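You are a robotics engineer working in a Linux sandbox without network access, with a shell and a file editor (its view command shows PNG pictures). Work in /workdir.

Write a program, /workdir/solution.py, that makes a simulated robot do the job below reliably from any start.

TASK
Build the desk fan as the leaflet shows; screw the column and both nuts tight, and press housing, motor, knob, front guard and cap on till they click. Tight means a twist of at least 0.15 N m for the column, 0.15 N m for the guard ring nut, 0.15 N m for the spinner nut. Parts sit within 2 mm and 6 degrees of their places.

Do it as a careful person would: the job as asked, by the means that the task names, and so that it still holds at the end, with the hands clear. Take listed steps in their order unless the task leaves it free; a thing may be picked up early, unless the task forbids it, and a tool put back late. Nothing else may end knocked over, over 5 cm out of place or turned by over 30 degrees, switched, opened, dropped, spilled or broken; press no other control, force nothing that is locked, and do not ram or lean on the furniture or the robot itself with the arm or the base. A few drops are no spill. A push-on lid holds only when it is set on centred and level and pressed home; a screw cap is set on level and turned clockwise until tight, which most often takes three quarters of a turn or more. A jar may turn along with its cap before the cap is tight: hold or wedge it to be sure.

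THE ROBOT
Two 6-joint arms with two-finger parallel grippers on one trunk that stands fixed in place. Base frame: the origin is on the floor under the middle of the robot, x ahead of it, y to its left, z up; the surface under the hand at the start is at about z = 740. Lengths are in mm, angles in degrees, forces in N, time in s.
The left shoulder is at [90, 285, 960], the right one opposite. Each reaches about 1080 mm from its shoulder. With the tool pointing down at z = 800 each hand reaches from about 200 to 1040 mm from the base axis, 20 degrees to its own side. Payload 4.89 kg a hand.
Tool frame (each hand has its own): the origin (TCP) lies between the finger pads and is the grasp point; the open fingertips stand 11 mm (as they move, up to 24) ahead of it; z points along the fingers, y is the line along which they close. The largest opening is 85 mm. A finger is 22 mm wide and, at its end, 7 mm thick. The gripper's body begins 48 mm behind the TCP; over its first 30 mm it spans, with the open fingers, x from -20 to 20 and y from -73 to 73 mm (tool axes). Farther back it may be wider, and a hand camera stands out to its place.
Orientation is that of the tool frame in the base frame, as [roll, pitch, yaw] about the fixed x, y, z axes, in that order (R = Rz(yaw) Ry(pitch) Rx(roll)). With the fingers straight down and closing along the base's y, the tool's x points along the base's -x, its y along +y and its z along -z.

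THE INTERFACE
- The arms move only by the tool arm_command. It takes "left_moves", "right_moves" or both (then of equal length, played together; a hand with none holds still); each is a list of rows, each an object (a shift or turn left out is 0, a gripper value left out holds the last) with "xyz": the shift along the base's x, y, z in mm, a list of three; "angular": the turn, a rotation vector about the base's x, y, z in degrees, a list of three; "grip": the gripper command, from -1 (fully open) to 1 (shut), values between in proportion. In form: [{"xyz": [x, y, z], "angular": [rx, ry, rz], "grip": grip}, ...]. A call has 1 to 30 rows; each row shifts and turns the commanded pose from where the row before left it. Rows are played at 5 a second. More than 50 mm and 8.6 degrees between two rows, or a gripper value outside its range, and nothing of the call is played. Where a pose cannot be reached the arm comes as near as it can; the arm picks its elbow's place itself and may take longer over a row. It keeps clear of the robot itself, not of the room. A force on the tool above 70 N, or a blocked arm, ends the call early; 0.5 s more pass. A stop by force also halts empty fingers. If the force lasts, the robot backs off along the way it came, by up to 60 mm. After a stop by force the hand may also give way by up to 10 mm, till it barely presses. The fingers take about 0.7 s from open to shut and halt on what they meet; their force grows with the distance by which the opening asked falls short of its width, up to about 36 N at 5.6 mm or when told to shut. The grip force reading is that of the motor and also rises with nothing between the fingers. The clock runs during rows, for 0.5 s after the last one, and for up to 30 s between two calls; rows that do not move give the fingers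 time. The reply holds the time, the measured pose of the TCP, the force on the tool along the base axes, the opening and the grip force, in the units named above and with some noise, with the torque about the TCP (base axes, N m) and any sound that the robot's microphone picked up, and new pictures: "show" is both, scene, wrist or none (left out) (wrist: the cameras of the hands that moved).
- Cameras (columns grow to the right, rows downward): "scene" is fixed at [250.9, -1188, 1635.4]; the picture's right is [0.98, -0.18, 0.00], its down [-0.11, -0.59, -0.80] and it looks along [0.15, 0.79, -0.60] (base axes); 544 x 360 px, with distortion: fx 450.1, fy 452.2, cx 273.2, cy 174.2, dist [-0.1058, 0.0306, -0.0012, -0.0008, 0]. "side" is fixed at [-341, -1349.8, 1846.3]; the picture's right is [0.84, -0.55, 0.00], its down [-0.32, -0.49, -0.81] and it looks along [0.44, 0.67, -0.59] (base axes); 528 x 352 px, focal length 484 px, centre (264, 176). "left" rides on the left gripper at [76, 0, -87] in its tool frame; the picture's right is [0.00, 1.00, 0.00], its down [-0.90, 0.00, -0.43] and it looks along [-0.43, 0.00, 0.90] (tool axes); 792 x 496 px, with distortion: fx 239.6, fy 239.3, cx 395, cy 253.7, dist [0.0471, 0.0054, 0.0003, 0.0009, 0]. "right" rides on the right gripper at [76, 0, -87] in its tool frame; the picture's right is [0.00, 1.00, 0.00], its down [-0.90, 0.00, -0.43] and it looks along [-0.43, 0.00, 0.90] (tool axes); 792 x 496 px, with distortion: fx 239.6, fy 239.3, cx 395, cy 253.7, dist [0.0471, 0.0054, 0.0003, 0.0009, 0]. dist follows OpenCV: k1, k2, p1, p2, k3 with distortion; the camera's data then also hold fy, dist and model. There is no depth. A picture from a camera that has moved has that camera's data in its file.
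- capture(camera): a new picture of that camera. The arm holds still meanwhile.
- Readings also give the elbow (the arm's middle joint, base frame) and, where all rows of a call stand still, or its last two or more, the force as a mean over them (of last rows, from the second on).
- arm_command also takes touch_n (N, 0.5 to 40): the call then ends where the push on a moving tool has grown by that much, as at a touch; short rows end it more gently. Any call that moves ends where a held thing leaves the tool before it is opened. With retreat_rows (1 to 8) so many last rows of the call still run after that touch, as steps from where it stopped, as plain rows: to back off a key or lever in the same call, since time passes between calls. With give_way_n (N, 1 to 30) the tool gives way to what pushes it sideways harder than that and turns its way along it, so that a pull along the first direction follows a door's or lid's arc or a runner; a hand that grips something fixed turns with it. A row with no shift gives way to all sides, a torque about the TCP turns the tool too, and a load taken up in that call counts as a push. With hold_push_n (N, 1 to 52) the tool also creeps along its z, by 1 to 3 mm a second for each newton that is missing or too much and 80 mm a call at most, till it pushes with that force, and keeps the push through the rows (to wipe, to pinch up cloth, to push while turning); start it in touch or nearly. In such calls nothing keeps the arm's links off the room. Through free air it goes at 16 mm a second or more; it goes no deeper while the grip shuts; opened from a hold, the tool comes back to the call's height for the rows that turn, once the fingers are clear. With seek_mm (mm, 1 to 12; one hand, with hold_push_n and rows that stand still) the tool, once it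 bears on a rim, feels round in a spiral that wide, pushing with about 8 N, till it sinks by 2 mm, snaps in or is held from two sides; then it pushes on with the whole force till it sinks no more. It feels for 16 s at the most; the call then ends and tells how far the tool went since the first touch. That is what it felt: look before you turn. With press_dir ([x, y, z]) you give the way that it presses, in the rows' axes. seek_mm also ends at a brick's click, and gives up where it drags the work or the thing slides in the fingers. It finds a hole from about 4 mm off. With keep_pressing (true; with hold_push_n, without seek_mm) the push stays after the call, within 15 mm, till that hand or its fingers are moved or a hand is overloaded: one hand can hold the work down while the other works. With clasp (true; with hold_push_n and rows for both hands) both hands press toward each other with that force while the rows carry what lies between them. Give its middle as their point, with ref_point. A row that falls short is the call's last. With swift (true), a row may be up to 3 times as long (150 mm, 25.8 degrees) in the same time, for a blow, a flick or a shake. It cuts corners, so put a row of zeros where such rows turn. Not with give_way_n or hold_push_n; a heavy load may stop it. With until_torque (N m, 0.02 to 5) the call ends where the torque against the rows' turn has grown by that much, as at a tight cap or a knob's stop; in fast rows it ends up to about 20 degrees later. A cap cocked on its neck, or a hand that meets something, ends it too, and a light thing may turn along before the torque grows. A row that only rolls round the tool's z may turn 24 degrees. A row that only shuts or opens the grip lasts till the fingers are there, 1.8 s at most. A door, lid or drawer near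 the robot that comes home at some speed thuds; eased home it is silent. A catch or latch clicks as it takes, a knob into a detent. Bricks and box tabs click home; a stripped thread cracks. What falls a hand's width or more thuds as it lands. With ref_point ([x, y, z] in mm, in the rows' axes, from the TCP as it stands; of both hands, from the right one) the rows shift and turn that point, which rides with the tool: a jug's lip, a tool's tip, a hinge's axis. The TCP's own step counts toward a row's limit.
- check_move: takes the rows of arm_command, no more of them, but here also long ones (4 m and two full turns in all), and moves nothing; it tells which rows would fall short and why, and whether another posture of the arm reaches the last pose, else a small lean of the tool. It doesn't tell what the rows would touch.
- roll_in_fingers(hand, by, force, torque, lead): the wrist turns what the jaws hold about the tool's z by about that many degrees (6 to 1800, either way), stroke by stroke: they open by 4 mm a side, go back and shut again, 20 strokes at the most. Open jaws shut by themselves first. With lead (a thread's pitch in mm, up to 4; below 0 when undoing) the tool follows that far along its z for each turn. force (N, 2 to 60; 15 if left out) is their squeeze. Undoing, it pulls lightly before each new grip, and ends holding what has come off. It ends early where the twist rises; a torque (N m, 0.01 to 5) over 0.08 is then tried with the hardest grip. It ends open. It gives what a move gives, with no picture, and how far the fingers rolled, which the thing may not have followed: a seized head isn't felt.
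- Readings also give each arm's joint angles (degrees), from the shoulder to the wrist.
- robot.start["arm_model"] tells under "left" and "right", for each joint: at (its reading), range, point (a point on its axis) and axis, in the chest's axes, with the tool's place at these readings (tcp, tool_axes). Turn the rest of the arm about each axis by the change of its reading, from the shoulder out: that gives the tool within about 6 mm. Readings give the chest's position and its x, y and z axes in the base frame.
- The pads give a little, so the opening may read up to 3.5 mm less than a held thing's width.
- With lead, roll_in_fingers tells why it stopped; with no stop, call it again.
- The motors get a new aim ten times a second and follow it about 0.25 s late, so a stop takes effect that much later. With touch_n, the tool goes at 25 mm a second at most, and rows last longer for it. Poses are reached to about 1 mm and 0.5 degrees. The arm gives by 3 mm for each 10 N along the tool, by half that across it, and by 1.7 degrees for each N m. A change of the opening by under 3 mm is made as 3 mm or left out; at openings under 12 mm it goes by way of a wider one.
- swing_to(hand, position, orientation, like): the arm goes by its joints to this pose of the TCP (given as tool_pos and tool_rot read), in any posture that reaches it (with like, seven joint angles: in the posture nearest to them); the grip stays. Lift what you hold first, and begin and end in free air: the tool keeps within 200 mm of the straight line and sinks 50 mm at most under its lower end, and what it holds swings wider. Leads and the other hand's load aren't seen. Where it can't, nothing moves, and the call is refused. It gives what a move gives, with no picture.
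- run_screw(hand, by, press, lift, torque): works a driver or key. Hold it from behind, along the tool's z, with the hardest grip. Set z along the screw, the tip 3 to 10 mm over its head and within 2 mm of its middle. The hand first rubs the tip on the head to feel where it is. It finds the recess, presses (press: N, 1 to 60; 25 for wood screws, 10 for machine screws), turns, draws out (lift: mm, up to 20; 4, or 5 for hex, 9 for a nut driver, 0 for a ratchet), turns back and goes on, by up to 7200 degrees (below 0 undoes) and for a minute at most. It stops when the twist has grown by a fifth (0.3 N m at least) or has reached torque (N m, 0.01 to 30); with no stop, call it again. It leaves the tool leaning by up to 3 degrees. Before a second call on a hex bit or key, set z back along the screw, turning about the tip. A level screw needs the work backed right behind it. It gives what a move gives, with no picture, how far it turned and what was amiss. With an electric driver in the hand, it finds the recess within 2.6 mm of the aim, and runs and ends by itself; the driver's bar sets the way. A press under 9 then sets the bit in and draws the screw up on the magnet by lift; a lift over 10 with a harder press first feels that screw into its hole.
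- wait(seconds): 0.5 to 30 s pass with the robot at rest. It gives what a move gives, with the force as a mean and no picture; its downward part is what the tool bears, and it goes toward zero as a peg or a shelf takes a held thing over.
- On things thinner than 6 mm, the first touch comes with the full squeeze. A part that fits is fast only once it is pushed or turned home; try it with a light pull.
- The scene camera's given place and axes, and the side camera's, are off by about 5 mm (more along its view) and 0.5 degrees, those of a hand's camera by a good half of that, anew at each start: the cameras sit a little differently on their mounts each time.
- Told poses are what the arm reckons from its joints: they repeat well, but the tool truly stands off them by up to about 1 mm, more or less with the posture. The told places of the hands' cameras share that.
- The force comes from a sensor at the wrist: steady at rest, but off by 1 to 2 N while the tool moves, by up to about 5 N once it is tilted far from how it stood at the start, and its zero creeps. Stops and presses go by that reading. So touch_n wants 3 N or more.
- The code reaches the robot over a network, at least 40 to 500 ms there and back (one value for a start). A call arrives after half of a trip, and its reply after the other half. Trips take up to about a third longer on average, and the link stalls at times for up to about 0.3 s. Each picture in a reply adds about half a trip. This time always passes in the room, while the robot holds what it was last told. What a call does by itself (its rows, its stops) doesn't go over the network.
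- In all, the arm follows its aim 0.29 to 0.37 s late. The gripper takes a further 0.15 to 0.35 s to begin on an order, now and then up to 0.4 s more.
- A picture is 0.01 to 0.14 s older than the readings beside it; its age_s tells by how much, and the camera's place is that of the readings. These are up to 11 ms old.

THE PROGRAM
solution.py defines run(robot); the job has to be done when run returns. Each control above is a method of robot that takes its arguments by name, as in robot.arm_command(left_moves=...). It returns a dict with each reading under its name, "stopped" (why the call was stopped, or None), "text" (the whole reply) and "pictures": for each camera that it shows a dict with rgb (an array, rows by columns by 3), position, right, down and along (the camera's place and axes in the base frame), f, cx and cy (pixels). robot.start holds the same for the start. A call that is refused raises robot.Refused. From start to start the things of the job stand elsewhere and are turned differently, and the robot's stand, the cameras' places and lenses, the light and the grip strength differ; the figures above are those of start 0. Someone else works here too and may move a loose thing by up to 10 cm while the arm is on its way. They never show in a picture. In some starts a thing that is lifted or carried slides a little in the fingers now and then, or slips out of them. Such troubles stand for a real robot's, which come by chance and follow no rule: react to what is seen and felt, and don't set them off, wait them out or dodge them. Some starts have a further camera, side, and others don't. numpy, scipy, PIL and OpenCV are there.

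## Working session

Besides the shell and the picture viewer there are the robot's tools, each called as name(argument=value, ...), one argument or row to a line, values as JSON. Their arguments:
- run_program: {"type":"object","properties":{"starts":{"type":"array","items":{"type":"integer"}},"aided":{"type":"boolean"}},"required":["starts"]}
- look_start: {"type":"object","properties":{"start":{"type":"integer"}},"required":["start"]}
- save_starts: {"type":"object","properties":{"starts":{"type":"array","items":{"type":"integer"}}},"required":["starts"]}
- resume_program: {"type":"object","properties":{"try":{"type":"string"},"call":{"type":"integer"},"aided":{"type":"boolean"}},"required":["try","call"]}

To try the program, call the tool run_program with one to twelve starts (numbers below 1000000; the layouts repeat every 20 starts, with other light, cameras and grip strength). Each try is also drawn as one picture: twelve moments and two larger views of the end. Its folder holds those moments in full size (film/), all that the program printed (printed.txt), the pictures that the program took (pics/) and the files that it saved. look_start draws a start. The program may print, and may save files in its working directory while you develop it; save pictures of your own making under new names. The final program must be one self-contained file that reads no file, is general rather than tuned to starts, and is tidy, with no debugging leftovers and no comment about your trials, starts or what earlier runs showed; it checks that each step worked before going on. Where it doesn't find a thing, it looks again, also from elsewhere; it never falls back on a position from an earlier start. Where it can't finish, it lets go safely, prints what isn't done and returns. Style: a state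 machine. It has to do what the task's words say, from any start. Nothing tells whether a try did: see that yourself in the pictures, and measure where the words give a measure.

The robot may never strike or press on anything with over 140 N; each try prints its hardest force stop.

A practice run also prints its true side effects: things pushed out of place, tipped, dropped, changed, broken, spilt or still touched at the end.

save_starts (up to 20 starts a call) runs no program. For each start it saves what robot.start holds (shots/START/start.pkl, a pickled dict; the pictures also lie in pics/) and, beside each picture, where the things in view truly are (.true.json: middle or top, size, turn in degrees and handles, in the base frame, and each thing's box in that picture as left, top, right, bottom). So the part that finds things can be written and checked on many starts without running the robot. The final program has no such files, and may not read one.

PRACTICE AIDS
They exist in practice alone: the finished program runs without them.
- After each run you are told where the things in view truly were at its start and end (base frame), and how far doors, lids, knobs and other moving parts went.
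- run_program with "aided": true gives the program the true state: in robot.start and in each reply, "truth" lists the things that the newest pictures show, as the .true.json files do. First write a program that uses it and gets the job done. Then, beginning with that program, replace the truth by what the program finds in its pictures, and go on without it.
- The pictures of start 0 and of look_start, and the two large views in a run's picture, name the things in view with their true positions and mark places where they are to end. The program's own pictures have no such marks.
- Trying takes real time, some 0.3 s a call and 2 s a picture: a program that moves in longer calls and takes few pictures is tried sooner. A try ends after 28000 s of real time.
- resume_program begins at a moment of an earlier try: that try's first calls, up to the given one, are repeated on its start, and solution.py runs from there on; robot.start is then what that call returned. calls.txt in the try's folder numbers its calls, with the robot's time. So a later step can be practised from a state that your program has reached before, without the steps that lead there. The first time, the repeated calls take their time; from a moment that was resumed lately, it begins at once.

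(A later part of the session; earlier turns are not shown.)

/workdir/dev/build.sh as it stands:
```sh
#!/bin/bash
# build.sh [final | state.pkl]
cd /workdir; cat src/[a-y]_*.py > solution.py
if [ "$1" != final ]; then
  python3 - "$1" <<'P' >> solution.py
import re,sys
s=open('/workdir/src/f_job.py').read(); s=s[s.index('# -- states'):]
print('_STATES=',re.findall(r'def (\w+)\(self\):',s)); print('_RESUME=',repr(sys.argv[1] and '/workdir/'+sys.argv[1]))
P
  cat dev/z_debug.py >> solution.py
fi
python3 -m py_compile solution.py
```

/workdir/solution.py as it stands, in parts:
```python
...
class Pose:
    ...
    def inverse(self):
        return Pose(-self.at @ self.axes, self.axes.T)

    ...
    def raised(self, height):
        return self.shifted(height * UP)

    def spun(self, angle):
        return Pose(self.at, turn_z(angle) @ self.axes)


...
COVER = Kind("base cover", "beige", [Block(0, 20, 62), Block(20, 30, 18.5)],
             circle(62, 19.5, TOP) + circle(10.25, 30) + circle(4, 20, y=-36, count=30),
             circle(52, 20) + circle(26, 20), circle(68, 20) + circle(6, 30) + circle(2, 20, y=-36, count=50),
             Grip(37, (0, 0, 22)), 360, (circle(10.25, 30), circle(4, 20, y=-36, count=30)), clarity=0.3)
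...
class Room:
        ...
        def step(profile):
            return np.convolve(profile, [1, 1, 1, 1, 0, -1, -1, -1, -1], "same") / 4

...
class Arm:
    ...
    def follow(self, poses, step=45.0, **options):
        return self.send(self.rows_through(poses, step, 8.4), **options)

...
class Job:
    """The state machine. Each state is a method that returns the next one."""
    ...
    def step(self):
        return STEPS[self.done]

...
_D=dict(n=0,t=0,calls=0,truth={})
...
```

resume_program(
  try="036_start29",
  call=150,
  aided=true,
)

```text
start 29: the program ran to its end; ended at 1296 s after 460 calls; force stops 0; side effects: none; picture: runs/038_start29/film.png
truly, at the start (base frame, mm): desk fan base middle [580.0, 12.0, 769.0], turned 155.0 degrees; ballast weight middle [722.0, -59.0, 751.0], turned 14.0 degrees; ballast weight middle [753.0, 2.0, 751.0], turned -90.0 degrees; battery pack middle [640.0, 176.0, 751.0], turned -145.0 degrees; speed switch middle [690.0, 336.0, 759.0], turned 14.0 degrees; base cover middle [828.0, 127.0, 755.0], turned 66.0 degrees; rear guard middle [895.0, 346.0, 760.0], turned -73.0 degrees; propeller middle [850.0, -177.0, 752.0], turned 10.0 degrees; column middle [755.0, 371.0, 754.0], turned -110.0 degrees; speed knob middle [895.0, -16.0, 747.0], turned -155.0 degrees; motor housing middle [629.0, -131.0, 770.0], turned -93.0 degrees; desk fan motor middle [655.0, -227.0, 754.0], turned -151.0 degrees; guard ring nut middle [625.0, -310.0, 746.0], turned -83.0 degrees; spinner nut middle [579.0, -248.0, 749.0], turned -44.0 degrees; front guard middle [862.0, -372.0, 767.0], turned -66.0 degrees; hub cap middle [881.0, -73.0, 747.0], turned 96.0 degrees
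truly, at the end (base frame, mm): desk fan base middle [584.0, 5.0, 769.0], turned 152.0 degrees; ballast weight middle [612.0, -10.0, 755.0], turned -28.0 degrees; ballast weight middle [556.0, 20.0, 755.0], turned -28.0 degrees; battery pack middle [568.0, -24.0, 755.0], turned -28.0 degrees; speed switch middle [600.0, 38.0, 763.0], turned 62.0 degrees; base cover middle [583.0, 5.0, 769.0], turned 152.0 degrees; rear guard middle [584.0, 5.0, 904.0], turned -108.0 degrees; propeller middle [584.0, 7.0, 924.0], turned 20.0 degrees; column middle [584.0, 5.0, 817.0], turned 131.0 degrees; speed knob middle [600.0, 38.0, 782.0], turned -178.0 degrees; motor housing middle [584.0, 5.0, 869.0], turned -84.0 degrees; desk fan motor middle [584.0, 5.0, 910.0], turned 146.0 degrees; guard ring nut middle [584.0, 5.0, 893.0], turned -63.0 degrees; spinner nut middle [584.0, 5.0, 945.0], turned -59.0 degrees; front guard middle [584.0, 5.0, 945.0], turned -39.0 degrees; hub cap middle [584.0, 5.0, 970.0], turned 108.0 degrees
the fan is built
```

```bash
cd /workdir && python3 dev/st.py 038; grep -n "^\[4\]" -A4 runs/038_start29/log.txt | cut -c1-200 | head -70
```

```text
038_start29 [15] finish c459 t1291 real  | 
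1:[4] choose c0 t0 real 0 now []
2:[4] prepare c0 t0 real 0 
3:[4] inspect c0 t0 real 0 
4-      c1 l 1x {} p[547.9, -57.5, 824.1] r[-179.9, 0.1, 64.1] F[-0.5, 0.2, 0.3] T[-0.01, -0.07, 0.01] g52.6
5-    v001 locate fan ok at [582.2, 8.7] yaw 153.2 moved 0.2 sup 0.85 sight 0.80 col 1.00/0.01 err [0.2, -0.3, 0.0] tyaw 153.0 tilt 0 foot 740.0
6-    v002 locate base cover ok at [828.7, 126.3] yaw 67.0 moved 1.4 sup 0.73 sight 0.90 col 1.00/0.07 err [0.7, -0.7, 0.0] tyaw 66.0 tilt 0 foot 740.0
7:[4] pick c5 t341 real 5 left base cover tilt 0 aside None
8-      c7 l 5x {'touch_n': 5} p[829.0, 126.3, 784.7] r[-179.7, -0.1, 52.0] F[0.1, -0.4, -0.4] T[0.07, 0.01, 0.01] g52.6
9-      c8 l 1x {} p[829.0, 126.2, 784.7] r[-179.7, -0.1, 52.0] F[0.4, -0.2, -0.4] T[0.04, 0.04, 0.01] g36.7
10:[4] carry c9 t347 real 9 
11-      c11 l 5x {'touch_n': 5} p[581.4, 8.0, 833.6] r[179.9, -0.1, 138.5] F[0.2, -0.1, -0.4] T[0.01, 0.03, 0.02] g36.7
12-    v004 slide -0.8 gap 36.7 err [-0.5, -0.1, 0.1] tyaw 153.0 tilt 0 foot 789.0
13-    twist 0.5
14:[4] insert c12 t354 real 14 
15-      c17 l 15x {'touch_n': 4} p[581.8, 9.0, 798.7] r[-179.9, 0.1, 138.0] F[-0.5, -0.9, 0.1] T[0.05, -0.03, 0.0] g36.3 stopped in row 15 (left hand): the force on the tool changed by as much as was
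16:[4] release c17 t362 real 20 h 14.0 (start 14 home 14)
17-      c18 l 1x {} p[581.8, 9.0, 798.7] r[-179.9, 0.1, 138.0] F[-0.6, -0.4, -0.5] T[0.05, -0.09, 0.02] g47.6
18:[4] verify c19 t365 real 21 
19-    v005 locate fan ok at [582.6, 8.3] yaw 155.4 moved 0.6 sup 0.90 sight 0.82 col 1.00/0.15 err [0.6, -0.7, 0.0] tyaw 153.0 tilt 0 foot 740.0
20:[4] advance c21 t367 real 22 
21-[5] choose c21 t367 real 22 now [([582.0, 9.0, 769.0], 0)]
22-[5] prepare c21 t367 real 22 
23-[5] inspect c21 t367 real 24 
24-      c23 r 1x {} p[429.2, -369.7, 1199.9] r[-180.0, -0.1, 179.7] F[0.3, 0.4, 0.4] T[-0.07, 0.05, 0.0] g38.2
```

```bash
cd /workdir && for d in runs/03[0-8]*; do awk '/^\[4\] verify/{f=1} f&&/locate fan/{print FILENAME, $0; f=0}' $d/log.txt; done | sed -E 's/runs\/([0-9a-z_]+)\/log.txt.*yaw (-?[0-9.]+) moved ([0-9.]+) sup ([0-9.]+).*err (\[.*\]) tyaw (-?[0-9.]+).*/\1 \2 \6 \4 \5/' | awk '{d=$2-$3; while(d>180)d-=360; while(d<-180)d+=360; print $1, "dyaw", d, $4, $5,$6,$7}'
```

```text
030_start10 dyaw -1 0.87 [-0.9, 0.8, 0.0]
030_start11 dyaw 1.2 0.88 [1.2, -0.7, 0.0]
030_start13 dyaw -0.7 0.79 [1.6, 0.5, 0.0]
030_start15 dyaw 2.2 0.94 [-0.0, 0.9, 0.0]
030_start16 dyaw -1.6 0.96 [-0.4, 0.2, 0.0]
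030_start4 dyaw -1.2 0.91 [1.2, -0.4, 0.0]
030_start5 dyaw -1.4 0.87 [0.5, 1.2, 0.0]
030_start9 dyaw -1.3 0.90 [-1.6, 0.6, 0.0]
031_start12 dyaw 0 0.88 [-0.2, 0.0, 0.0]
031_start14 dyaw -1.5 0.92 [0.2, -0.5, 0.0]
031_start17 dyaw -0.5 0.94 [0.9, -0.6, 0.0]
031_start18 dyaw -0.5 0.97 [0.9, -0.6, 0.0]
031_start19 dyaw 2.4 0.89 [0.2, -0.6, 0.0]
031_start8 dyaw -0.5 0.94 [1.3, -1.5, 0.0]
032_start1 dyaw -0.7 0.92 [-0.3, -0.1, 0.0]
032_start10 dyaw 0.3 0.79 [0.2, 0.9, 0.0]
032_start3 dyaw 1 0.99 [-0.3, 0.6, 0.0]
035_start7 dyaw 0.4 0.88 [1.8, 1.7, 0.0]
036_start20 dyaw -0.6 0.90 [-0.5, 1.1, 0.0]
036_start21 dyaw 1.5 0.85 [1.6, -0.5, 0.0]
036_start22 dyaw 0.4 0.96 [1.1, -0.4, 0.0]
036_start24 dyaw 0.1 0.92 [-0.3, -0.5, 0.0]
036_start25 dyaw 1.4 0.91 [-0.6, -1.1, 0.0]
036_start26 dyaw -0.5 0.90 [-0.7, 0.0, 0.0]
036_start27 dyaw 1.7 0.84 [0.4, 0.8, 0.0]
036_start29 dyaw 8.7 0.88 [0.8, -0.1, 0.0]
037_start28 dyaw -0.9 0.90 [1.4, 0.7, 0.0]
038_start29 dyaw 2.4 0.90 [0.6, -0.7, 0.0]awk: fatal: cannot open file `runs/034_start7/log.txt' for reading: No such file or directory
```

```bash
cd /workdir && cat > dev/h_tw.py <<'E'

_ins=Job.insert
def insert(self):
    if self.step.kind is COVER and not _D.get('tw'):
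        _D['tw']=1; s=self.seat; self.plan.put=s.spun(_TW)@s.inverse()@self.plan.put
        self.plan.arm.follow([self.plan.put.raised(35)])
    return _ins(self)
Job.insert=insert
_adv=Job.advance
def advance(self):
    r=_adv(self); return self.finish if self.done==7 else r
Job.advance=advance
E
dev/build.sh runs/036_start29/state_150.pkl; echo "_TW=6.5" >> solution.py; cat dev/h_tw.py >> solution.py
```

```text
(no output)
```

resume_program(
  try="036_start29",
  call=150,
  aided=true,
)

```text
start 29: the program ran to its end; ended at 684 s after 166 calls; force stops 0; side effects: none; picture: runs/039_start29/film.png
truly, at the start (base frame, mm): desk fan base middle [580.0, 12.0, 769.0], turned 155.0 degrees; ballast weight middle [722.0, -59.0, 751.0], turned 14.0 degrees; ballast weight middle [753.0, 2.0, 751.0], turned -90.0 degrees; battery pack middle [640.0, 176.0, 751.0], turned -145.0 degrees; speed switch middle [690.0, 336.0, 759.0], turned 14.0 degrees; base cover middle [828.0, 127.0, 755.0], turned 66.0 degrees; rear guard middle [895.0, 346.0, 760.0], turned -73.0 degrees; propeller middle [850.0, -177.0, 752.0], turned 10.0 degrees; column middle [755.0, 371.0, 754.0], turned -110.0 degrees; speed knob middle [895.0, -16.0, 747.0], turned -155.0 degrees; motor housing middle [629.0, -131.0, 770.0], turned -93.0 degrees; desk fan motor middle [655.0, -227.0, 754.0], turned -151.0 degrees; guard ring nut middle [625.0, -310.0, 746.0], turned -83.0 degrees; spinner nut middle [579.0, -248.0, 749.0], turned -44.0 degrees; front guard middle [862.0, -372.0, 767.0], turned -66.0 degrees; hub cap middle [881.0, -73.0, 747.0], turned 96.0 degrees
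truly, at the end (base frame, mm): desk fan base middle [583.0, 8.0, 769.0], turned 153.0 degrees; ballast weight middle [611.0, -7.0, 755.0], turned -27.0 degrees; ballast weight middle [555.0, 23.0, 755.0], turned -28.0 degrees; battery pack middle [567.0, -21.0, 755.0], turned -27.0 degrees; speed switch middle [600.0, 40.0, 763.0], turned 63.0 degrees; base cover middle [583.0, 8.0, 769.0], turned 152.0 degrees; rear guard middle [895.0, 346.0, 760.0], turned -73.0 degrees; propeller middle [850.0, -177.0, 752.0], turned 10.0 degrees; column middle [583.0, 8.0, 817.0], turned 140.0 degrees; speed knob middle [600.0, 40.0, 782.0], turned -177.0 degrees; motor housing middle [629.0, -131.0, 770.0], turned -93.0 degrees; desk fan motor middle [655.0, -227.0, 754.0], turned -151.0 degrees; guard ring nut middle [625.0, -310.0, 746.0], turned -83.0 degrees; spinner nut middle [579.0, -248.0, 749.0], turned -44.0 degrees; front guard middle [862.0, -372.0, 767.0], turned -66.0 degrees; hub cap middle [881.0, -73.0, 747.0], turned 96.0 degrees
verify: the cover sits turned against the base
not fitted: motor housing, motor, rear guard, guard ring nut, propeller, spinner nut, front guard, hub cap
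```

```bash
cd /workdir && awk '/^\[5\] carry/{exit} {print}' runs/039_start29/log.txt | cut -c1-190 | grep -v "^      c.* {} " | tail -n +9 | head -70
```

```text
      c11 l 5x {'touch_n': 5} p[581.6, 8.5, 834.0] r[180.0, -0.2, 138.0] F[0.1, 0.0, -0.5] T[-0.01, 0.0, 0.01] g36.7
    v004 slide -0.0 gap 36.7 err [-0.3, -0.4, -0.1] tyaw 153.0 tilt 0 foot 789.0
    twist 0.25
[4] insert c13 t355 real 12 
      c14 l 14x {'touch_n': 4} p[582.2, 9.1, 799.2] r[180.0, -0.2, 144.5] F[0.0, -0.4, 0.0] T[0.06, 0.03, -0.02] g36.3 stopped in row 14 (left hand): the force on the tool changed by as much
[4] release c14 t358 real 14 h 14.0 (start 14 home 14)
[4] verify c16 t361 real 15 
    v005 locate fan ok at [582.9, 8.9] yaw 161.2 moved 0.6 sup 0.91 sight 0.82 col 1.00/0.12 err [0.9, -0.1, 0.0] tyaw 153.0 tilt 0 foot 740.0
  SETBACK the cover sits turned against the base
[4] recover c18 t364 real 17 
[4] study c21 t368 real 18 
    case_010 base cover 5 views spot [582.0, 9.0, 769.0] FOUND [582.0, 9.0, 767.0] t0 score 1.22 err [0.3, -0.3, -1.8] tyaw 161.0 tilt 0 foot 754.0
[4] choose c32 t391 real 31 
[4] prepare c32 t391 real 31 
[4] pick c32 t391 real 31 left base cover tilt 0 aside None
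      c35 l 6x {'touch_n': 5} p[582.3, 8.5, 819.2] r[-179.9, -0.1, 25.2] F[-0.1, -1.2, 0.5] T[0.16, 0.0, 0.01] g53.0
      c36 l 5x {'touch_n': 5} p[582.7, 9.0, 797.4] r[-179.9, -0.1, 25.2] F[0.3, -0.6, 0.4] T[0.08, 0.04, 0.01] g53.0
[4] insert c38 t404 real 35 
      c41 l 2x {'touch_n': 4} p[582.3, 8.7, 797.5] r[-180.0, -0.2, 17.9] F[0.5, -0.4, 0.7] T[0.05, 0.09, 0.01] g37.8 stopped in row 2 (left hand): the force on the tool changed by as much as
[4] release c41 t407 real 37 h 12.3 (start 14 home 14)
[4] verify c43 t410 real 38 
    v012 locate fan ok at [582.1, 7.6] yaw 152.5 moved 1.3 sup 0.96 sight 0.83 col 1.00/0.27 err [0.1, -1.4, 0.0] tyaw 153.0 tilt 0 foot 740.0
[4] advance c45 t413 real 40 
[5] choose c45 t413 real 40 now [([582.0, 9.0, 769.0], 0)]
[5] prepare c45 t413 real 40 
[5] inspect c45 t413 real 41 
    v013 locate speed knob ok at [895.7, -18.0] yaw 0.0 moved 1.5 sup 0.86 sight 1.00 col 1.00/0.00 err [0.7, -2.0, 0.5] tyaw -155.0 tilt 0 foot 740.0
[5] pick c49 t428 real 46 right speed knob tilt 14 aside ([740.0, -100.0, 740.0], 0)
      c51 r 6x {'touch_n': 5} p[892.2, -14.5, 769.9] r[-179.9, -13.9, -45.1] F[0.6, 0.7, 0.5] T[-0.11, 0.09, -0.02] g38.2
[5] move_aside c52 t434 real 47 
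      c54 r 8x {'touch_n': 4} p[739.0, -95.1, 769.4] r[179.8, -14.1, -84.8] F[0.8, -0.9, 0.2] T[0.1, 0.09, -0.02] g21.8 stopped in row 8 (right hand): the force on the tool changed by as muc
[5] study c56 t441 real 50 
    case_018 speed knob 5 views spot [740.0, -100.0, 747.0] FOUND [739.0, -100.0, 748.0] t0 score 1.21 err [0.4, -1.0, 0.5] tyaw 165.0 tilt 0 foot 740.0
[5] choose c67 t462 real 61 
[5] prepare c67 t462 real 61 
[5] inspect c67 t462 real 61 
    v019 locate fan ok at [582.7, 7.3] yaw 153.8 moved 0.7 sup 0.91 sight 0.79 col 1.00/0.18 err [0.7, -1.7, 0.0] tyaw 153.0 tilt 0 foot 740.0
    v020 locate speed knob ok at [739.4, -100.2] yaw 120.3 moved 0.2 sup 0.61 sight 1.00 col 1.00/0.00 err [0.4, -1.2, 0.5] tyaw 165.0 tilt 0 foot 740.0
[5] pick c72 t472 real 65 right speed knob tilt 0 aside None
      c75 r 6x {'touch_n': 5} p[739.1, -100.7, 767.2] r[179.8, 0.0, 60.1] F[0.1, -0.3, 1.3] T[0.02, 0.01, 0.02] g38.2
```

```bash
cd /workdir && dev/build.sh && df -h /workdir | tail -1 && du -sh runs
```

```text
/dev/vda        252G   12G   70G  14% /
9.8G	runs
```

run_program(
  starts=[30,31,32,33,34,35,36,37,38,39],
  aided=true,
)

```text
start 30: the program ran to its end; ended at 1559 s after 684 calls; force stops 0; side effects: none; picture: runs/040_start30/film.png
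truly, at the start (base frame, mm): desk fan base middle [699.0, -8.0, 769.0], turned -88.0 degrees; ballast weight middle [587.0, 56.0, 751.0], turned -63.0 degrees; ballast weight middle [685.0, 455.0, 751.0], turned 62.0 degrees; battery pack middle [545.0, 131.0, 751.0], turned -72.0 degrees; speed switch middle [594.0, 385.0, 759.0], turned -135.0 degrees; base cover middle [738.0, 151.0, 755.0], turned -75.0 degrees; rear guard middle [765.0, 320.0, 760.0], turned -90.0 degrees; propeller middle [807.0, -169.0, 752.0], turned -104.0 degrees; column middle [616.0, 316.0, 754.0], turned -171.0 degrees; speed knob middle [850.0, 13.0, 747.0], turned -62.0 degrees; motor housing middle [628.0, -175.0, 770.0], turned -137.0 degrees; desk fan motor middle [701.0, -128.0, 778.0], turned -67.0 degrees; guard ring nut middle [609.0, -295.0, 746.0], turned -180.0 degrees; spinner nut middle [592.0, -371.0, 749.0], turned -76.0 degrees; front guard middle [808.0, -373.0, 767.0], turned -53.0 degrees; hub cap middle [841.0, -50.0, 747.0], turned -85.0 degrees
truly, at the end (base frame, mm): desk fan base middle [698.0, -5.0, 769.0], turned -88.0 degrees; ballast weight middle [700.0, -37.0, 755.0], turned 92.0 degrees; ballast weight middle [698.0, 27.0, 755.0], turned 92.0 degrees; battery pack middle [732.0, -4.0, 755.0], turned -88.0 degrees; speed switch middle [663.0, -7.0, 763.0], turned 2.0 degrees; base cover middle [699.0, -5.0, 769.0], turned -88.0 degrees; rear guard middle [698.0, -6.0, 904.0], turned -121.0 degrees; propeller middle [700.0, -6.0, 924.0], turned -105.0 degrees; column middle [698.0, -5.0, 817.0], turned -139.0 degrees; speed knob middle [663.0, -7.0, 782.0], turned -75.0 degrees; motor housing middle [698.0, -5.0, 869.0], turned -122.0 degrees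; desk fan motor middle [698.0, -5.0, 910.0], turned -63.0 degrees; guard ring nut middle [698.0, -5.0, 893.0], turned -166.0 degrees; spinner nut middle [698.0, -5.0, 945.0], turned -58.0 degrees; front guard middle [698.0, -6.0, 945.0], turned -29.0 degrees; hub cap middle [698.0, -6.0, 970.0], turned -67.0 degrees
carry: the speed switch slipped out of the fingers
pick: the fingers did not close on the guard ring nut
verify: the spinner nut does not show in its seat
the fan is built

start 31: the program ran to its end; ended at 1319 s after 662 calls; force stops 0; side effects: none; picture: runs/040_start31/film.png
truly, at the start (base frame, mm): desk fan base middle [745.0, -30.0, 769.0], turned 0.0 degrees; ballast weight middle [590.0, -32.0, 751.0], turned 144.0 degrees; ballast weight middle [927.0, 29.0, 751.0], turned 47.0 degrees; battery pack middle [650.0, 337.0, 751.0], turned -178.0 degrees; speed switch middle [732.0, 75.0, 759.0], turned 159.0 degrees; base cover middle [857.0, 147.0, 755.0], turned -14.0 degrees; rear guard middle [914.0, 323.0, 760.0], turned 100.0 degrees; propeller middle [866.0, -177.0, 752.0], turned -83.0 degrees; column middle [596.0, 360.0, 773.0], turned -58.0 degrees; speed knob middle [841.0, 3.0, 747.0], turned -91.0 degrees; motor housing middle [626.0, -115.0, 770.0], turned -78.0 degrees; desk fan motor middle [688.0, -237.0, 778.0], turned -70.0 degrees; guard ring nut middle [646.0, -318.0, 746.0], turned -122.0 degrees; spinner nut middle [656.0, -415.0, 749.0], turned -90.0 degrees; front guard middle [787.0, -400.0, 767.0], turned -83.0 degrees; hub cap middle [905.0, -60.0, 747.0], turned 20.0 degrees
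truly, at the end (base frame, mm): desk fan base middle [749.0, -32.0, 769.0], turned -1.0 degrees; ballast weight middle [780.0, -33.0, 755.0], turned 179.0 degrees; ballast weight middle [717.0, -31.0, 755.0], turned -1.0 degrees; battery pack middle [750.0, 1.0, 755.0], turned 179.0 degrees; speed switch middle [748.0, -68.0, 763.0], turned -1.0 degrees; base cover middle [749.0, -32.0, 769.0], turned -1.0 degrees; rear guard middle [749.0, -32.0, 904.0], turned 69.0 degrees; propeller middle [749.0, -30.0, 924.0], turned -2.0 degrees; column middle [749.0, -32.0, 817.0], turned -103.0 degrees; speed knob middle [748.0, -68.0, 782.0], turned -62.0 degrees; motor housing middle [749.0, -32.0, 869.0], turned -81.0 degrees; desk fan motor middle [749.0, -32.0, 910.0], turned -62.0 degrees; guard ring nut middle [749.0, -32.0, 893.0], turned -113.0 degrees; spinner nut middle [749.0, -32.0, 945.0], turned -82.0 degrees; front guard middle [749.0, -32.0, 945.0], turned -59.0 degrees; hub cap middle [749.0, -32.0, 970.0], turned 62.0 degrees
carry: the ballast weight slipped out of the fingers
carry: the propeller slipped out of the fingers
the fan is built

start 32: the program ran to its end; ended at 1096 s after 526 calls; force stops 0; side effects: none; picture: runs/040_start32/film.png
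truly, at the start (base frame, mm): desk fan base middle [598.0, 48.0, 769.0], turned -3.0 degrees; ballast weight middle [570.0, 209.0, 751.0], turned 95.0 degrees; ballast weight middle [517.0, 308.0, 751.0], turned -73.0 degrees; battery pack middle [621.0, 343.0, 751.0], turned -75.0 degrees; speed switch middle [494.0, 79.0, 759.0], turned 150.0 degrees; base cover middle [762.0, 143.0, 755.0], turned -168.0 degrees; rear guard middle [758.0, 357.0, 760.0], turned -103.0 degrees; propeller middle [702.0, -192.0, 752.0], turned 138.0 degrees; column middle [513.0, 376.0, 773.0], turned -111.0 degrees; speed knob middle [693.0, -1.0, 747.0], turned -102.0 degrees; motor housing middle [538.0, -150.0, 770.0], turned 95.0 degrees; desk fan motor middle [534.0, -255.0, 778.0], turned -109.0 degrees; guard ring nut middle [540.0, -337.0, 746.0], turned -74.0 degrees; spinner nut middle [459.0, -270.0, 749.0], turned -99.0 degrees; front guard middle [761.0, -381.0, 767.0], turned -107.0 degrees; hub cap middle [786.0, -62.0, 747.0], turned 60.0 degrees
truly, at the end (base frame, mm): desk fan base middle [601.0, 56.0, 769.0], turned -6.0 degrees; ballast weight middle [633.0, 53.0, 755.0], turned -6.0 degrees; ballast weight middle [570.0, 60.0, 755.0], turned -6.0 degrees; battery pack middle [604.0, 89.0, 755.0], turned -6.0 degrees; speed switch middle [598.0, 21.0, 763.0], turned -6.0 degrees; base cover middle [601.0, 57.0, 769.0], turned -5.0 degrees; rear guard middle [601.0, 56.0, 904.0], turned -135.0 degrees; propeller middle [600.0, 55.0, 924.0], turned 158.0 degrees; column middle [601.0, 56.0, 817.0], turned -160.0 degrees; speed knob middle [598.0, 21.0, 782.0], turned -33.0 degrees; motor housing middle [601.0, 56.0, 869.0], turned 99.0 degrees; desk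 fan motor middle [601.0, 56.0, 910.0], turned -92.0 degrees; guard ring nut middle [601.0, 56.0, 893.0], turned -58.0 degrees; spinner nut middle [601.0, 56.0, 945.0], turned -101.0 degrees; front guard middle [601.0, 56.0, 945.0], turned -62.0 degrees; hub cap middle [601.0, 56.0, 970.0], turned 75.0 degrees
the fan is built

start 33: the program ran to its end; ended at 1359 s after 556 calls; force stops 0; side effects: none; picture: runs/040_start33/film.png
truly, at the start (base frame, mm): desk fan base middle [653.0, 106.0, 769.0], turned -158.0 degrees; ballast weight middle [645.0, 453.0, 751.0], turned 120.0 degrees; ballast weight middle [798.0, 435.0, 751.0], turned 118.0 degrees; battery pack middle [738.0, -110.0, 751.0], turned -19.0 degrees; speed switch middle [598.0, 218.0, 759.0], turned -43.0 degrees; base cover middle [843.0, 139.0, 755.0], turned 104.0 degrees; rear guard middle [786.0, 313.0, 760.0], turned -88.0 degrees; propeller middle [835.0, -223.0, 752.0], turned -86.0 degrees; column middle [579.0, 372.0, 773.0], turned -100.0 degrees; speed knob middle [836.0, -41.0, 747.0], turned -56.0 degrees; motor housing middle [622.0, -38.0, 770.0], turned -87.0 degrees; desk fan motor middle [662.0, -244.0, 778.0], turned -91.0 degrees; guard ring nut middle [720.0, -254.0, 746.0], turned -8.0 degrees; spinner nut middle [661.0, -430.0, 749.0], turned -78.0 degrees; front guard middle [798.0, -381.0, 767.0], turned -92.0 degrees; hub cap middle [842.0, -103.0, 747.0], turned -100.0 degrees
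truly, at the end (base frame, mm): desk fan base middle [661.0, 112.0, 769.0], turned -154.0 degrees; ballast weight middle [632.0, 98.0, 755.0], turned 26.0 degrees; ballast weight middle [689.0, 127.0, 755.0], turned -154.0 degrees; battery pack middle [676.0, 83.0, 755.0], turned -154.0 degrees; base cover middle [661.0, 113.0, 769.0], turned -154.0 degrees; rear guard middle [660.0, 113.0, 904.0], turned -110.0 degrees; propeller middle [663.0, 112.0, 924.0], turned -70.0 degrees; column middle [661.0, 112.0, 817.0], turned -131.0 degrees; speed knob middle [645.0, 145.0, 782.0], turned -73.0 degrees; motor housing middle [661.0, 112.0, 869.0], turned -85.0 degrees; desk fan motor middle [661.0, 112.0, 910.0], turned -62.0 degrees; guard ring nut middle [661.0, 112.0, 893.0], turned 20.0 degrees; spinner nut middle [661.0, 112.0, 945.0], turned -71.0 degrees; front guard middle [660.0, 113.0, 945.0], turned -47.0 degrees; hub cap middle [660.0, 113.0, 970.0], turned -85.0 degrees
the fan is built

start 34: the program ran to its end; ended at 1184 s after 517 calls; force stops 0; side effects: none; picture: runs/040_start34/film.png
truly, at the start (base frame, mm): desk fan base middle [615.0, -38.0, 769.0], turned -90.0 degrees; ballast weight middle [541.0, 136.0, 751.0], turned 119.0 degrees; ballast weight middle [472.0, 358.0, 751.0], turned 160.0 degrees; battery pack middle [484.0, 74.0, 751.0], turned 31.0 degrees; speed switch middle [629.0, 253.0, 759.0], turned -134.0 degrees; base cover middle [667.0, 135.0, 755.0], turned 156.0 degrees; rear guard middle [750.0, 331.0, 760.0], turned -86.0 degrees; propeller middle [672.0, -187.0, 752.0], turned -14.0 degrees; column middle [603.0, 309.0, 754.0], turned -175.0 degrees; speed knob middle [804.0,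 61.0, 747.0], turned -39.0 degrees; motor housing middle [479.0, -79.0, 770.0], turned -76.0 degrees; desk fan motor middle [468.0, -159.0, 778.0], turned -121.0 degrees; guard ring nut middle [515.0, -234.0, 746.0], turned -86.0 degrees; spinner nut middle [546.0, -411.0, 749.0], turned -125.0 degrees; front guard middle [746.0, -359.0, 767.0], turned -82.0 degrees; hub cap middle [719.0, 8.0, 747.0], turned -81.0 degrees
truly, at the end (base frame, mm): desk fan base middle [616.0, -35.0, 769.0], turned -91.0 degrees; ballast weight middle [616.0, -4.0, 755.0], turned 89.0 degrees; ballast weight middle [615.0, -67.0, 755.0], turned -91.0 degrees; battery pack middle [649.0, -36.0, 755.0], turned -91.0 degrees; speed switch middle [579.0, -34.0, 763.0], turned -1.0 degrees; base cover middle [615.0, -35.0, 769.0], turned -91.0 degrees; rear guard middle [615.0, -35.0, 904.0], turned -126.0 degrees; propeller middle [617.0, -34.0, 924.0], turned -18.0 degrees; column middle [616.0, -35.0, 817.0], turned -131.0 degrees; speed knob middle [579.0, -34.0, 782.0], turned 19.0 degrees; motor housing middle [616.0, -35.0, 869.0], turned -80.0 degrees; desk fan motor middle [616.0, -35.0, 910.0], turned -111.0 degrees; guard ring nut middle [616.0, -35.0, 893.0], turned -79.0 degrees; spinner nut middle [616.0, -35.0, 945.0], turned -105.0 degrees; front guard middle [615.0, -35.0, 945.0], turned -53.0 degrees; hub cap middle [719.0, 8.0, 747.0], turned -81.0 degrees
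pick: the left hand has no free way
study: the left hand has no free way
search: the left hand has no free way
search: the left hand has no free way
search: the left hand has no free way
search: the left hand has no free way
search: the left hand has no free way
search: the left hand has no free way
search: the left hand has no free way
search: the left hand has no free way
the left hand stays where it is: the left hand has no free way
not fitted: hub cap

start 35: the program ran to its end; ended at 1301 s after 943 calls; force stops 0; side effects: none; picture: runs/040_start35/film.png
truly, at the start (base frame, mm): desk fan base middle [407.0, -36.0, 769.0], turned -92.0 degrees; ballast weight middle [284.0, 75.0, 751.0], turned 154.0 degrees; ballast weight middle [405.0, 75.0, 751.0], turned -11.0 degrees; battery pack middle [349.0, 214.0, 751.0], turned 177.0 degrees; speed switch middle [274.0, 362.0, 759.0], turned -110.0 degrees; base cover middle [524.0, 123.0, 755.0], turned -171.0 degrees; rear guard middle [577.0, 323.0, 760.0], turned -87.0 degrees; propeller middle [537.0, -196.0, 752.0], turned 119.0 degrees; column middle [387.0, 303.0, 754.0], turned -160.0 degrees; speed knob middle [517.0, 13.0, 747.0], turned -139.0 degrees; motor housing middle [279.0, -123.0, 770.0], turned -75.0 degrees; desk fan motor middle [347.0, -208.0, 778.0], turned -124.0 degrees; guard ring nut middle [333.0, -290.0, 746.0], turned -95.0 degrees; spinner nut middle [309.0, -355.0, 749.0], turned -83.0 degrees; front guard middle [491.0, -398.0, 767.0], turned -81.0 degrees; hub cap middle [572.0, -70.0, 747.0], turned -93.0 degrees
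truly, at the end (base frame, mm): desk fan base middle [413.0, -37.0, 769.0], turned -86.0 degrees; ballast weight middle [411.0, -5.0, 755.0], turned 94.0 degrees; ballast weight middle [414.0, -69.0, 755.0], turned 94.0 degrees; battery pack middle [445.0, -34.0, 755.0], turned 94.0 degrees; speed switch middle [377.0, -39.0, 763.0], turned -176.0 degrees; base cover middle [413.0, -37.0, 769.0], turned -86.0 degrees; rear guard middle [412.0, -37.0, 904.0], turned -137.0 degrees; propeller middle [411.0, -37.0, 924.0], turned 120.0 degrees; column middle [413.0, -37.0, 817.0], turned -105.0 degrees; speed knob middle [377.0, -39.0, 782.0], turned -75.0 degrees; motor housing middle [413.0, -37.0, 869.0], turned -77.0 degrees; desk fan motor middle [413.0, -37.0, 910.0], turned -110.0 degrees; guard ring nut middle [413.0, -37.0, 893.0], turned -70.0 degrees; spinner nut middle [413.0, -37.0, 945.0], turned -92.0 degrees; front guard middle [412.0, -37.0, 945.0], turned -34.0 degrees; hub cap middle [412.0, -37.0, 970.0], turned -67.0 degrees
pick: the fingers did not close on the column
study: the arm does not get to its place
search: the arm does not get to its place
the fan is built

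start 36: the program ran to its end; ended at 1210 s after 550 calls; force stops 0; side effects: none; picture: runs/040_start36/film.png
truly, at the start (base frame, mm): desk fan base middle [539.0, 90.0, 769.0], turned 114.0 degrees; ballast weight middle [716.0, 79.0, 751.0], turned -129.0 degrees; ballast weight middle [625.0, 369.0, 751.0], turned -30.0 degrees; battery pack middle [531.0, 388.0, 751.0], turned 102.0 degrees; speed switch middle [802.0, 242.0, 759.0], turned 154.0 degrees; base cover middle [618.0, 258.0, 755.0], turned 94.0 degrees; rear guard middle [804.0, 451.0, 760.0], turned -62.0 degrees; propeller middle [789.0, -80.0, 752.0], turned -80.0 degrees; column middle [615.0, 484.0, 754.0], turned -173.0 degrees; speed knob middle [854.0, 189.0, 747.0], turned -30.0 degrees; motor housing middle [648.0, -81.0, 770.0], turned -63.0 degrees; desk fan motor middle [532.0, -44.0, 778.0], turned -113.0 degrees; guard ring nut middle [555.0, -196.0, 746.0], turned -63.0 degrees; spinner nut middle [641.0, -283.0, 749.0], turned -53.0 degrees; front guard middle [827.0, -280.0, 767.0], turned -117.0 degrees; hub cap middle [732.0, 159.0, 747.0], turned -80.0 degrees
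truly, at the end (base frame, mm): desk fan base middle [537.0, 91.0, 769.0], turned 113.0 degrees; ballast weight middle [550.0, 62.0, 755.0], turned 113.0 degrees; ballast weight middle [524.0, 120.0, 755.0], turned -67.0 degrees; battery pack middle [506.0, 78.0, 755.0], turned 112.0 degrees; speed switch middle [571.0, 105.0, 763.0], turned 113.0 degrees; base cover middle [537.0, 91.0, 769.0], turned 113.0 degrees; rear guard middle [536.0, 91.0, 904.0], turned -100.0 degrees; propeller middle [539.0, 90.0, 924.0], turned -85.0 degrees; column middle [537.0, 91.0, 817.0], turned -144.0 degrees; speed knob middle [571.0, 105.0, 782.0], turned -84.0 degrees; motor housing middle [537.0, 91.0, 869.0], turned -44.0 degrees; desk fan motor middle [537.0, 91.0, 910.0], turned -111.0 degrees; guard ring nut middle [537.0, 91.0, 893.0], turned -50.0 degrees; spinner nut middle [537.0, 91.0, 945.0], turned -39.0 degrees; front guard middle [536.0, 91.0, 945.0], turned -79.0 degrees; hub cap middle [536.0, 91.0, 970.0], turned -86.0 degrees
inspect: the battery pack is not where it was
the fan is built

start 37: the program ran to its end; ended at 1119 s after 569 calls; force stops 0; side effects: none; picture: runs/040_start37/film.png
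truly, at the start (base frame, mm): desk fan base middle [675.0, -11.0, 769.0], turned -77.0 degrees; ballast weight middle [532.0, -22.0, 751.0], turned 90.0 degrees; ballast weight middle [532.0, 199.0, 751.0], turned -69.0 degrees; battery pack middle [544.0, 362.0, 751.0], turned 47.0 degrees; speed switch middle [630.0, 301.0, 759.0], turned -152.0 degrees; base cover middle [741.0, 159.0, 755.0], turned -91.0 degrees; rear guard middle [826.0, 354.0, 760.0], turned -66.0 degrees; propeller middle [721.0, -178.0, 752.0], turned -30.0 degrees; column middle [606.0, 358.0, 773.0], turned -53.0 degrees; speed knob middle [780.0, 38.0, 747.0], turned 114.0 degrees; motor housing middle [540.0, -98.0, 770.0], turned -113.0 degrees; desk fan motor middle [591.0, -232.0, 754.0], turned 138.0 degrees; guard ring nut middle [551.0, -331.0, 746.0], turned -83.0 degrees; spinner nut middle [601.0, -407.0, 749.0], turned -114.0 degrees; front guard middle [765.0, -364.0, 767.0], turned -91.0 degrees; hub cap middle [861.0, -25.0, 747.0], turned -80.0 degrees
truly, at the end (base frame, mm): desk fan base middle [679.0, -5.0, 769.0], turned -79.0 degrees; ballast weight middle [685.0, -36.0, 755.0], turned -79.0 degrees; ballast weight middle [672.0, 27.0, 755.0], turned -78.0 degrees; battery pack middle [711.0, 2.0, 755.0], turned -79.0 degrees; speed switch middle [643.0, -12.0, 763.0], turned 11.0 degrees; base cover middle [679.0, -5.0, 769.0], turned -79.0 degrees; rear guard middle [679.0, -4.0, 904.0], turned -101.0 degrees; propeller middle [680.0, -3.0, 924.0], turned -29.0 degrees; column middle [679.0, -5.0, 817.0], turned -101.0 degrees; speed knob middle [643.0, -12.0, 782.0], turned 109.0 degrees; motor housing middle [679.0, -5.0, 869.0], turned -118.0 degrees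; desk fan motor middle [679.0, -5.0, 910.0], turned -104.0 degrees; guard ring nut middle [679.0, -5.0, 893.0], turned -69.0 degrees; spinner nut middle [679.0, -5.0, 945.0], turned -116.0 degrees; front guard middle [679.0, -4.0, 945.0], turned -59.0 degrees; hub cap middle [679.0, -4.0, 970.0], turned -42.0 degrees
the fan is built

start 38: the program ran to its end; ended at 1300 s after 625 calls; force stops 0; side effects: none; picture: runs/040_start38/film.png
truly, at the start (base frame, mm): desk fan base middle [542.0, 57.0, 769.0], turned -47.0 degrees; ballast weight middle [545.0, 201.0, 751.0], turned -77.0 degrees; ballast weight middle [579.0, 261.0, 751.0], turned 21.0 degrees; battery pack middle [524.0, 267.0, 751.0], turned 179.0 degrees; speed switch middle [603.0, 457.0, 759.0], turned 26.0 degrees; base cover middle [725.0, 129.0, 755.0], turned -85.0 degrees; rear guard middle [731.0, 321.0, 760.0], turned 5.0 degrees; propeller middle [704.0, -156.0, 752.0], turned 101.0 degrees; column middle [550.0, 388.0, 754.0], turned 81.0 degrees; speed knob middle [712.0, -28.0, 747.0], turned -101.0 degrees; motor housing middle [536.0, -90.0, 770.0], turned 178.0 degrees; desk fan motor middle [572.0, -222.0, 754.0], turned -84.0 degrees; guard ring nut middle [481.0, -246.0, 746.0], turned -76.0 degrees; spinner nut middle [550.0, -324.0, 749.0], turned 171.0 degrees; front guard middle [754.0, -369.0, 767.0], turned -78.0 degrees; hub cap middle [784.0, -23.0, 747.0], turned -169.0 degrees
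truly, at the end (base frame, mm): desk fan base middle [544.0, 62.0, 769.0], turned -48.0 degrees; ballast weight middle [565.0, 38.0, 755.0], turned 132.0 degrees; ballast weight middle [522.0, 86.0, 755.0], turned 132.0 degrees; battery pack middle [568.0, 84.0, 755.0], turned 133.0 degrees; speed switch middle [516.0, 38.0, 763.0], turned 42.0 degrees; base cover middle [543.0, 62.0, 769.0], turned -48.0 degrees; rear guard middle [543.0, 61.0, 904.0], turned -22.0 degrees; propeller middle [542.0, 62.0, 924.0], turned 98.0 degrees; column middle [544.0, 62.0, 817.0], turned -121.0 degrees; speed knob middle [516.0, 38.0, 782.0], turned -76.0 degrees; motor housing middle [544.0, 62.0, 869.0], turned -171.0 degrees; desk fan motor middle [544.0, 62.0, 910.0], turned 108.0 degrees; guard ring nut middle [544.0, 62.0, 893.0], turned -50.0 degrees; spinner nut middle [544.0, 62.0, 945.0], turned 168.0 degrees; front guard middle [543.0, 61.0, 945.0], turned -33.0 degrees; hub cap middle [543.0, 61.0, 970.0], turned -152.0 degrees
inspect: the rear guard is not where it was
the fan is built

start 39: the program ran to its end; ended at 1355 s after 615 calls; force stops 0; side effects: none; picture: runs/040_start39/film.png
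truly, at the start (base frame, mm): desk fan base middle [547.0, 24.0, 769.0], turned 159.0 degrees; ballast weight middle [503.0, 241.0, 751.0], turned 5.0 degrees; ballast weight middle [600.0, 234.0, 751.0], turned 144.0 degrees; battery pack middle [629.0, 364.0, 751.0], turned 109.0 degrees; speed switch middle [549.0, 229.0, 759.0], turned 15.0 degrees; base cover middle [739.0, 146.0, 755.0], turned -67.0 degrees; rear guard middle [754.0, 361.0, 760.0], turned -94.0 degrees; propeller middle [693.0, -226.0, 752.0], turned -83.0 degrees; column middle [560.0, 340.0, 754.0], turned 19.0 degrees; speed knob middle [807.0, -1.0, 747.0], turned -80.0 degrees; motor housing middle [526.0, -136.0, 770.0], turned -71.0 degrees; desk fan motor middle [558.0, -244.0, 754.0], turned 19.0 degrees; guard ring nut middle [566.0, -323.0, 746.0], turned -95.0 degrees; spinner nut middle [556.0, -394.0, 749.0], turned -80.0 degrees; front guard middle [699.0, -405.0, 767.0], turned -85.0 degrees; hub cap middle [744.0, -89.0, 747.0], turned 94.0 degrees
truly, at the end (base frame, mm): desk fan base middle [548.0, 28.0, 769.0], turned 158.0 degrees; ballast weight middle [518.0, 40.0, 755.0], turned 159.0 degrees; ballast weight middle [578.0, 17.0, 755.0], turned -22.0 degrees; battery pack middle [535.0, -3.0, 755.0], turned -22.0 degrees; speed switch middle [561.0, 62.0, 763.0], turned 69.0 degrees; base cover middle [548.0, 29.0, 769.0], turned 157.0 degrees; rear guard middle [548.0, 29.0, 904.0], turned -125.0 degrees; propeller middle [550.0, 27.0, 924.0], turned -88.0 degrees; column middle [548.0, 28.0, 817.0], turned -144.0 degrees; speed knob middle [561.0, 62.0, 782.0], turned -100.0 degrees; motor housing middle [548.0, 28.0, 869.0], turned -68.0 degrees; desk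 fan motor middle [548.0, 28.0, 910.0], turned 150.0 degrees; guard ring nut middle [548.0, 28.0, 893.0], turned -65.0 degrees; spinner nut middle [548.0, 28.0, 945.0], turned -72.0 degrees; front guard middle [548.0, 29.0, 945.0], turned -49.0 degrees; hub cap middle [548.0, 29.0, 970.0], turned 100.0 degrees
inspect: the propeller is not where it was
the fan is built
```

```bash
cd /workdir; python3 dev/st.py 040; grep -n "^\[13\] verify" -A32 runs/040_start34/log.txt | cut -c1-200; ls runs/040_start34/state_*.pkl | sort -V | tail -2
```

```text
040_start30 [15] finish c682 t1550 real  |  [2] !carry:slipped out of the fingers t0 aside0 t0  [10] !pick: not close on the ring nut t0 t0  [12] !verify: does not show in its seat t3z196
040_start31 [15] finish c660 t1310 real  |  [0] !carry:slipped out of the fingers t3z12 aside0 t0  [11] !carry:slipped out of the fingers t0 t0
040_start32 [15] finish c524 t1086 real  | 
040_start33 [15] finish c555 t1352 real  | 
040_start34 [14] finish c517 t1184 real  |  [14] !pick:left hand has no free way !study:left hand has no free way SEARCH !search:left hand has no free way SEARCH !search:left hand has no free way SEARCH !search:left hand has no free way SEARCH !search:left hand has no free way SEARCH !search:left hand has no free way SEARCH !search:left hand has no free way SEARCH !sear
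040_start35 [15] finish c942 t1297 real  |  [6] !pick:id not close on the column !study: does not get to its place SEARCH !search: does not get to its place SEARCH t91 aside0 t0
040_start36 [15] finish c549 t1207 real  |  [3] !inspect:y pack is not where it was t0 t0
040_start37 [15] finish c568 t1114 real  | 
040_start38 [15] finish c623 t1290 real  |  [9] !inspect: guard is not where it was t0
040_start39 [15] finish c613 t1345 real  |  [11] !inspect:peller is not where it was t0 t0
358:[13] verify c490 t1096 real 817 
359-    v096 locate fan ok at [615.7, -34.7] yaw -91.0 moved 0.6 sup 0.95 sight 0.88 col 1.00/0.00 err [-0.3, 0.3, 87.0] tyaw -91.0 tilt 0 foot 740.0
360-[13] advance c492 t1098 real 819 
361-[14] choose c492 t1098 real 819 now [([615.0, -35.0, 945.0], 0)]
362-[14] prepare c492 t1098 real 819 
363-[14] inspect c492 t1098 real 820 
364-      c494 l 1x {} p[430.1, 369.4, 1199.8] r[179.9, -0.2, 179.6] F[-0.4, 0.0, 0.3] T[-0.01, -0.05, 0.01] g59.5
365-    v097 locate hub cap ok at [718.7, 8.3] yaw 0.0 moved 0.8 sup 1.00 sight 1.00 col 1.00/0.00 err [-0.3, 0.3, -0.5] tyaw -81.0 tilt 0 foot 740.0
366-[14] pick c496 t1114 real 826 left hub cap tilt 14 aside ([722.0, 160.0, 740.0], 0)
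367-  SETBACK the left hand has no free way
368-[14] recover c496 t1114 real 827 
369-      c498 l 1x {} p[813.5, 33.7, 799.5] r[-179.9, -20.1, -164.8] F[-0.3, -0.3, 0.7] T[0.02, -0.06, -0.01] g59.5
370-      c499 l 4x {} p[819.8, 37.0, 819.8] r[-179.9, -20.0, -164.8] F[-0.4, -0.5, -0.1] T[0.02, -0.04, -0.01] g59.5 left hand out of reach, approached as far as the arm can: row 3 (row 3: joint 3 at
371-[14] study c499 t1120 real 829 
372-      c500 l 1x {} p[819.6, 37.1, 819.7] r[-179.9, -20.1, -164.8] F[-0.4, -0.3, 0.3] T[0.0, -0.07, -0.01] g85.1
373-      c501 r 1x {} p[429.9, -369.6, 1200.0] r[-179.8, 0.1, -179.8] F[0.1, 0.4, 0.3] T[-0.04, 0.01, -0.01] g85.1
374-  SETBACK the left hand has no free way
375-[14] recover c501 t1131 real 839 
376-[14] study c502 t1134 real 840 
377-[14] search c502 t1134 real 840 
378-      c503 l 1x {} p[819.6, 37.1, 819.7] r[-179.9, -20.1, -164.8] F[-0.2, -0.6, 0.2] T[0.04, -0.02, -0.02] g85.1
379-  SETBACK the left hand has no free way
380-[14] recover c503 t1135 real 844 
381-[14] study c504 t1141 real 845 
382-[14] search c504 t1141 real 845 
383-      c505 l 1x {} p[819.6, 37.1, 819.7] r[-179.9, -20.1, -164.8] F[-0.1, -0.2, 0.1] T[-0.01, -0.01, -0.01] g85.1
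384-  SETBACK the left hand has no free way
385-[14] recover c505 t1142 real 849 
386-[14] study c506 t1148 real 851 
387-[14] search c506 t1148 real 851 
388-      c507 l 1x {} p[819.6, 37.1, 819.7] r[-179.9, -20.1, -164.8] F[-0.2, -0.3, 0.1] T[0.0, -0.03, -0.02] g85.1
389-  SETBACK the left hand has no free way
390-[14] recover c507 t1149 real 855 
runs/040_start34/state_466.pkl
runs/040_start34/state_492.pkl
```

```bash
cd /workdir && grep -n "SETBACK" -B7 runs/040_start35/log.txt | cut -c1-250; grep -c "check" runs/040_start35/calls.txt
```

```text
255-[6] choose c382 t466 real 430 now [([374.0, -36.0, 782.0], 0)]
256-[6] prepare c382 t466 real 430 
257-[6] pick c382 t466 real 431 left column tilt 58 aside ([408.0, 260.0, 740.0], 0)
258-      c383 l 1x {} p[402.5, 310.1, 848.1] r[179.9, 0.0, 20.3] F[-1.5, 0.1, -1.0] T[0.0, -0.21, -0.02] g31.9
259-      c386 l 5x {'touch_n': 5} p[347.5, 277.0, 770.9] r[-136.6, -42.8, -11.4] F[0.5, -0.9, -0.1] T[0.17, -0.36, -0.06] g31.9 stopped in row 5 (left hand): the force on the tool changed by as much as was asked; the commanded pose now lies on the r
260-      c388 l 1x {} p[346.3, 276.0, 772.1] r[-136.6, -42.7, -11.4] F[0.3, -0.1, -1.3] T[0.12, -0.21, -0.03] g0.0
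261-      c389 l 1x {} p[346.3, 276.0, 772.1] r[-136.6, -42.7, -11.4] F[0.4, -0.1, -1.7] T[0.14, -0.22, -0.03] g24.1
262:  SETBACK the fingers did not close on the column
--
327-      check left hand would fall short: row 1 (row 1: the arm would meet the robot's body; short by 42.0 mm and 0.0 degrees; another posture of the arm reaches the last pose)
328-      check left hand would fall short: row 1 (row 1: the arm would meet the robot's body; short by 42.0 mm and 0.0 degrees; another posture of the arm reaches the last pose)
329-      check left hand would fall short: row 1 (row 1: the arm would meet the robot's body; short by 42.0 mm and 0.0 degrees; another posture of the arm reaches the last pose)
330-      check left hand would fall short: row 1 (row 1: the arm would meet the robot's body; short by 42.0 mm and 0.0 degrees; another posture of the arm reaches the last pose)
331-      check left hand would fall short: row 1 (row 1: the arm would meet the robot's body; short by 42.0 mm and 0.0 degrees; another posture of the arm reaches the last pose)
332-      check left hand would fall short: row 1 (row 1: the arm would meet the robot's body; short by 42.0 mm and 0.0 degrees; another posture of the arm reaches the last pose)
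333-      c462 l 24x {} p[321.5, 252.7, 820.2] r[-136.6, -42.7, -11.4] F[-0.7, -0.2, -1.6] T[0.14, -0.3, -0.11] g85.3 left hand out of reach, approached as far as the arm can: row 1 (row 1: the arm would meet the robot's body; short by 7.0 mm and 0.0
334:  SETBACK the arm does not get to its place
--
399-      check left hand would fall short: row 1 (row 1: the arm would meet the robot's body; short by 41.0 mm and 0.0 degrees; another posture of the arm reaches the last pose)
400-      check left hand would fall short: row 1 (row 1: the arm would meet the robot's body; short by 41.0 mm and 0.0 degrees; another posture of the arm reaches the last pose)
401-      check left hand would fall short: row 1 (row 1: the arm would meet the robot's body; short by 41.0 mm and 0.0 degrees; another posture of the arm reaches the last pose)
402-      check left hand would fall short: row 1 (row 1: the arm would meet the robot's body; short by 41.0 mm and 0.0 degrees; another posture of the arm reaches the last pose)
403-      check left hand would fall short: row 1 (row 1: the arm would meet the robot's body; short by 41.0 mm and 0.0 degrees; another posture of the arm reaches the last pose)
404-      check left hand would fall short: row 1 (row 1: the arm would meet the robot's body; short by 41.0 mm and 0.0 degrees; another posture of the arm reaches the last pose)
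405-      c533 l 30x {} p[321.5, 252.7, 820.3] r[-136.6, -42.7, -11.4] F[0.2, -0.2, -1.9] T[0.16, -0.26, -0.05] g85.3 left hand out of reach, approached as far as the arm can: row 1 (row 1: the arm would meet the robot's body; short by 41.0 mm and 0.
406:  SETBACK the arm does not get to its place
322
```

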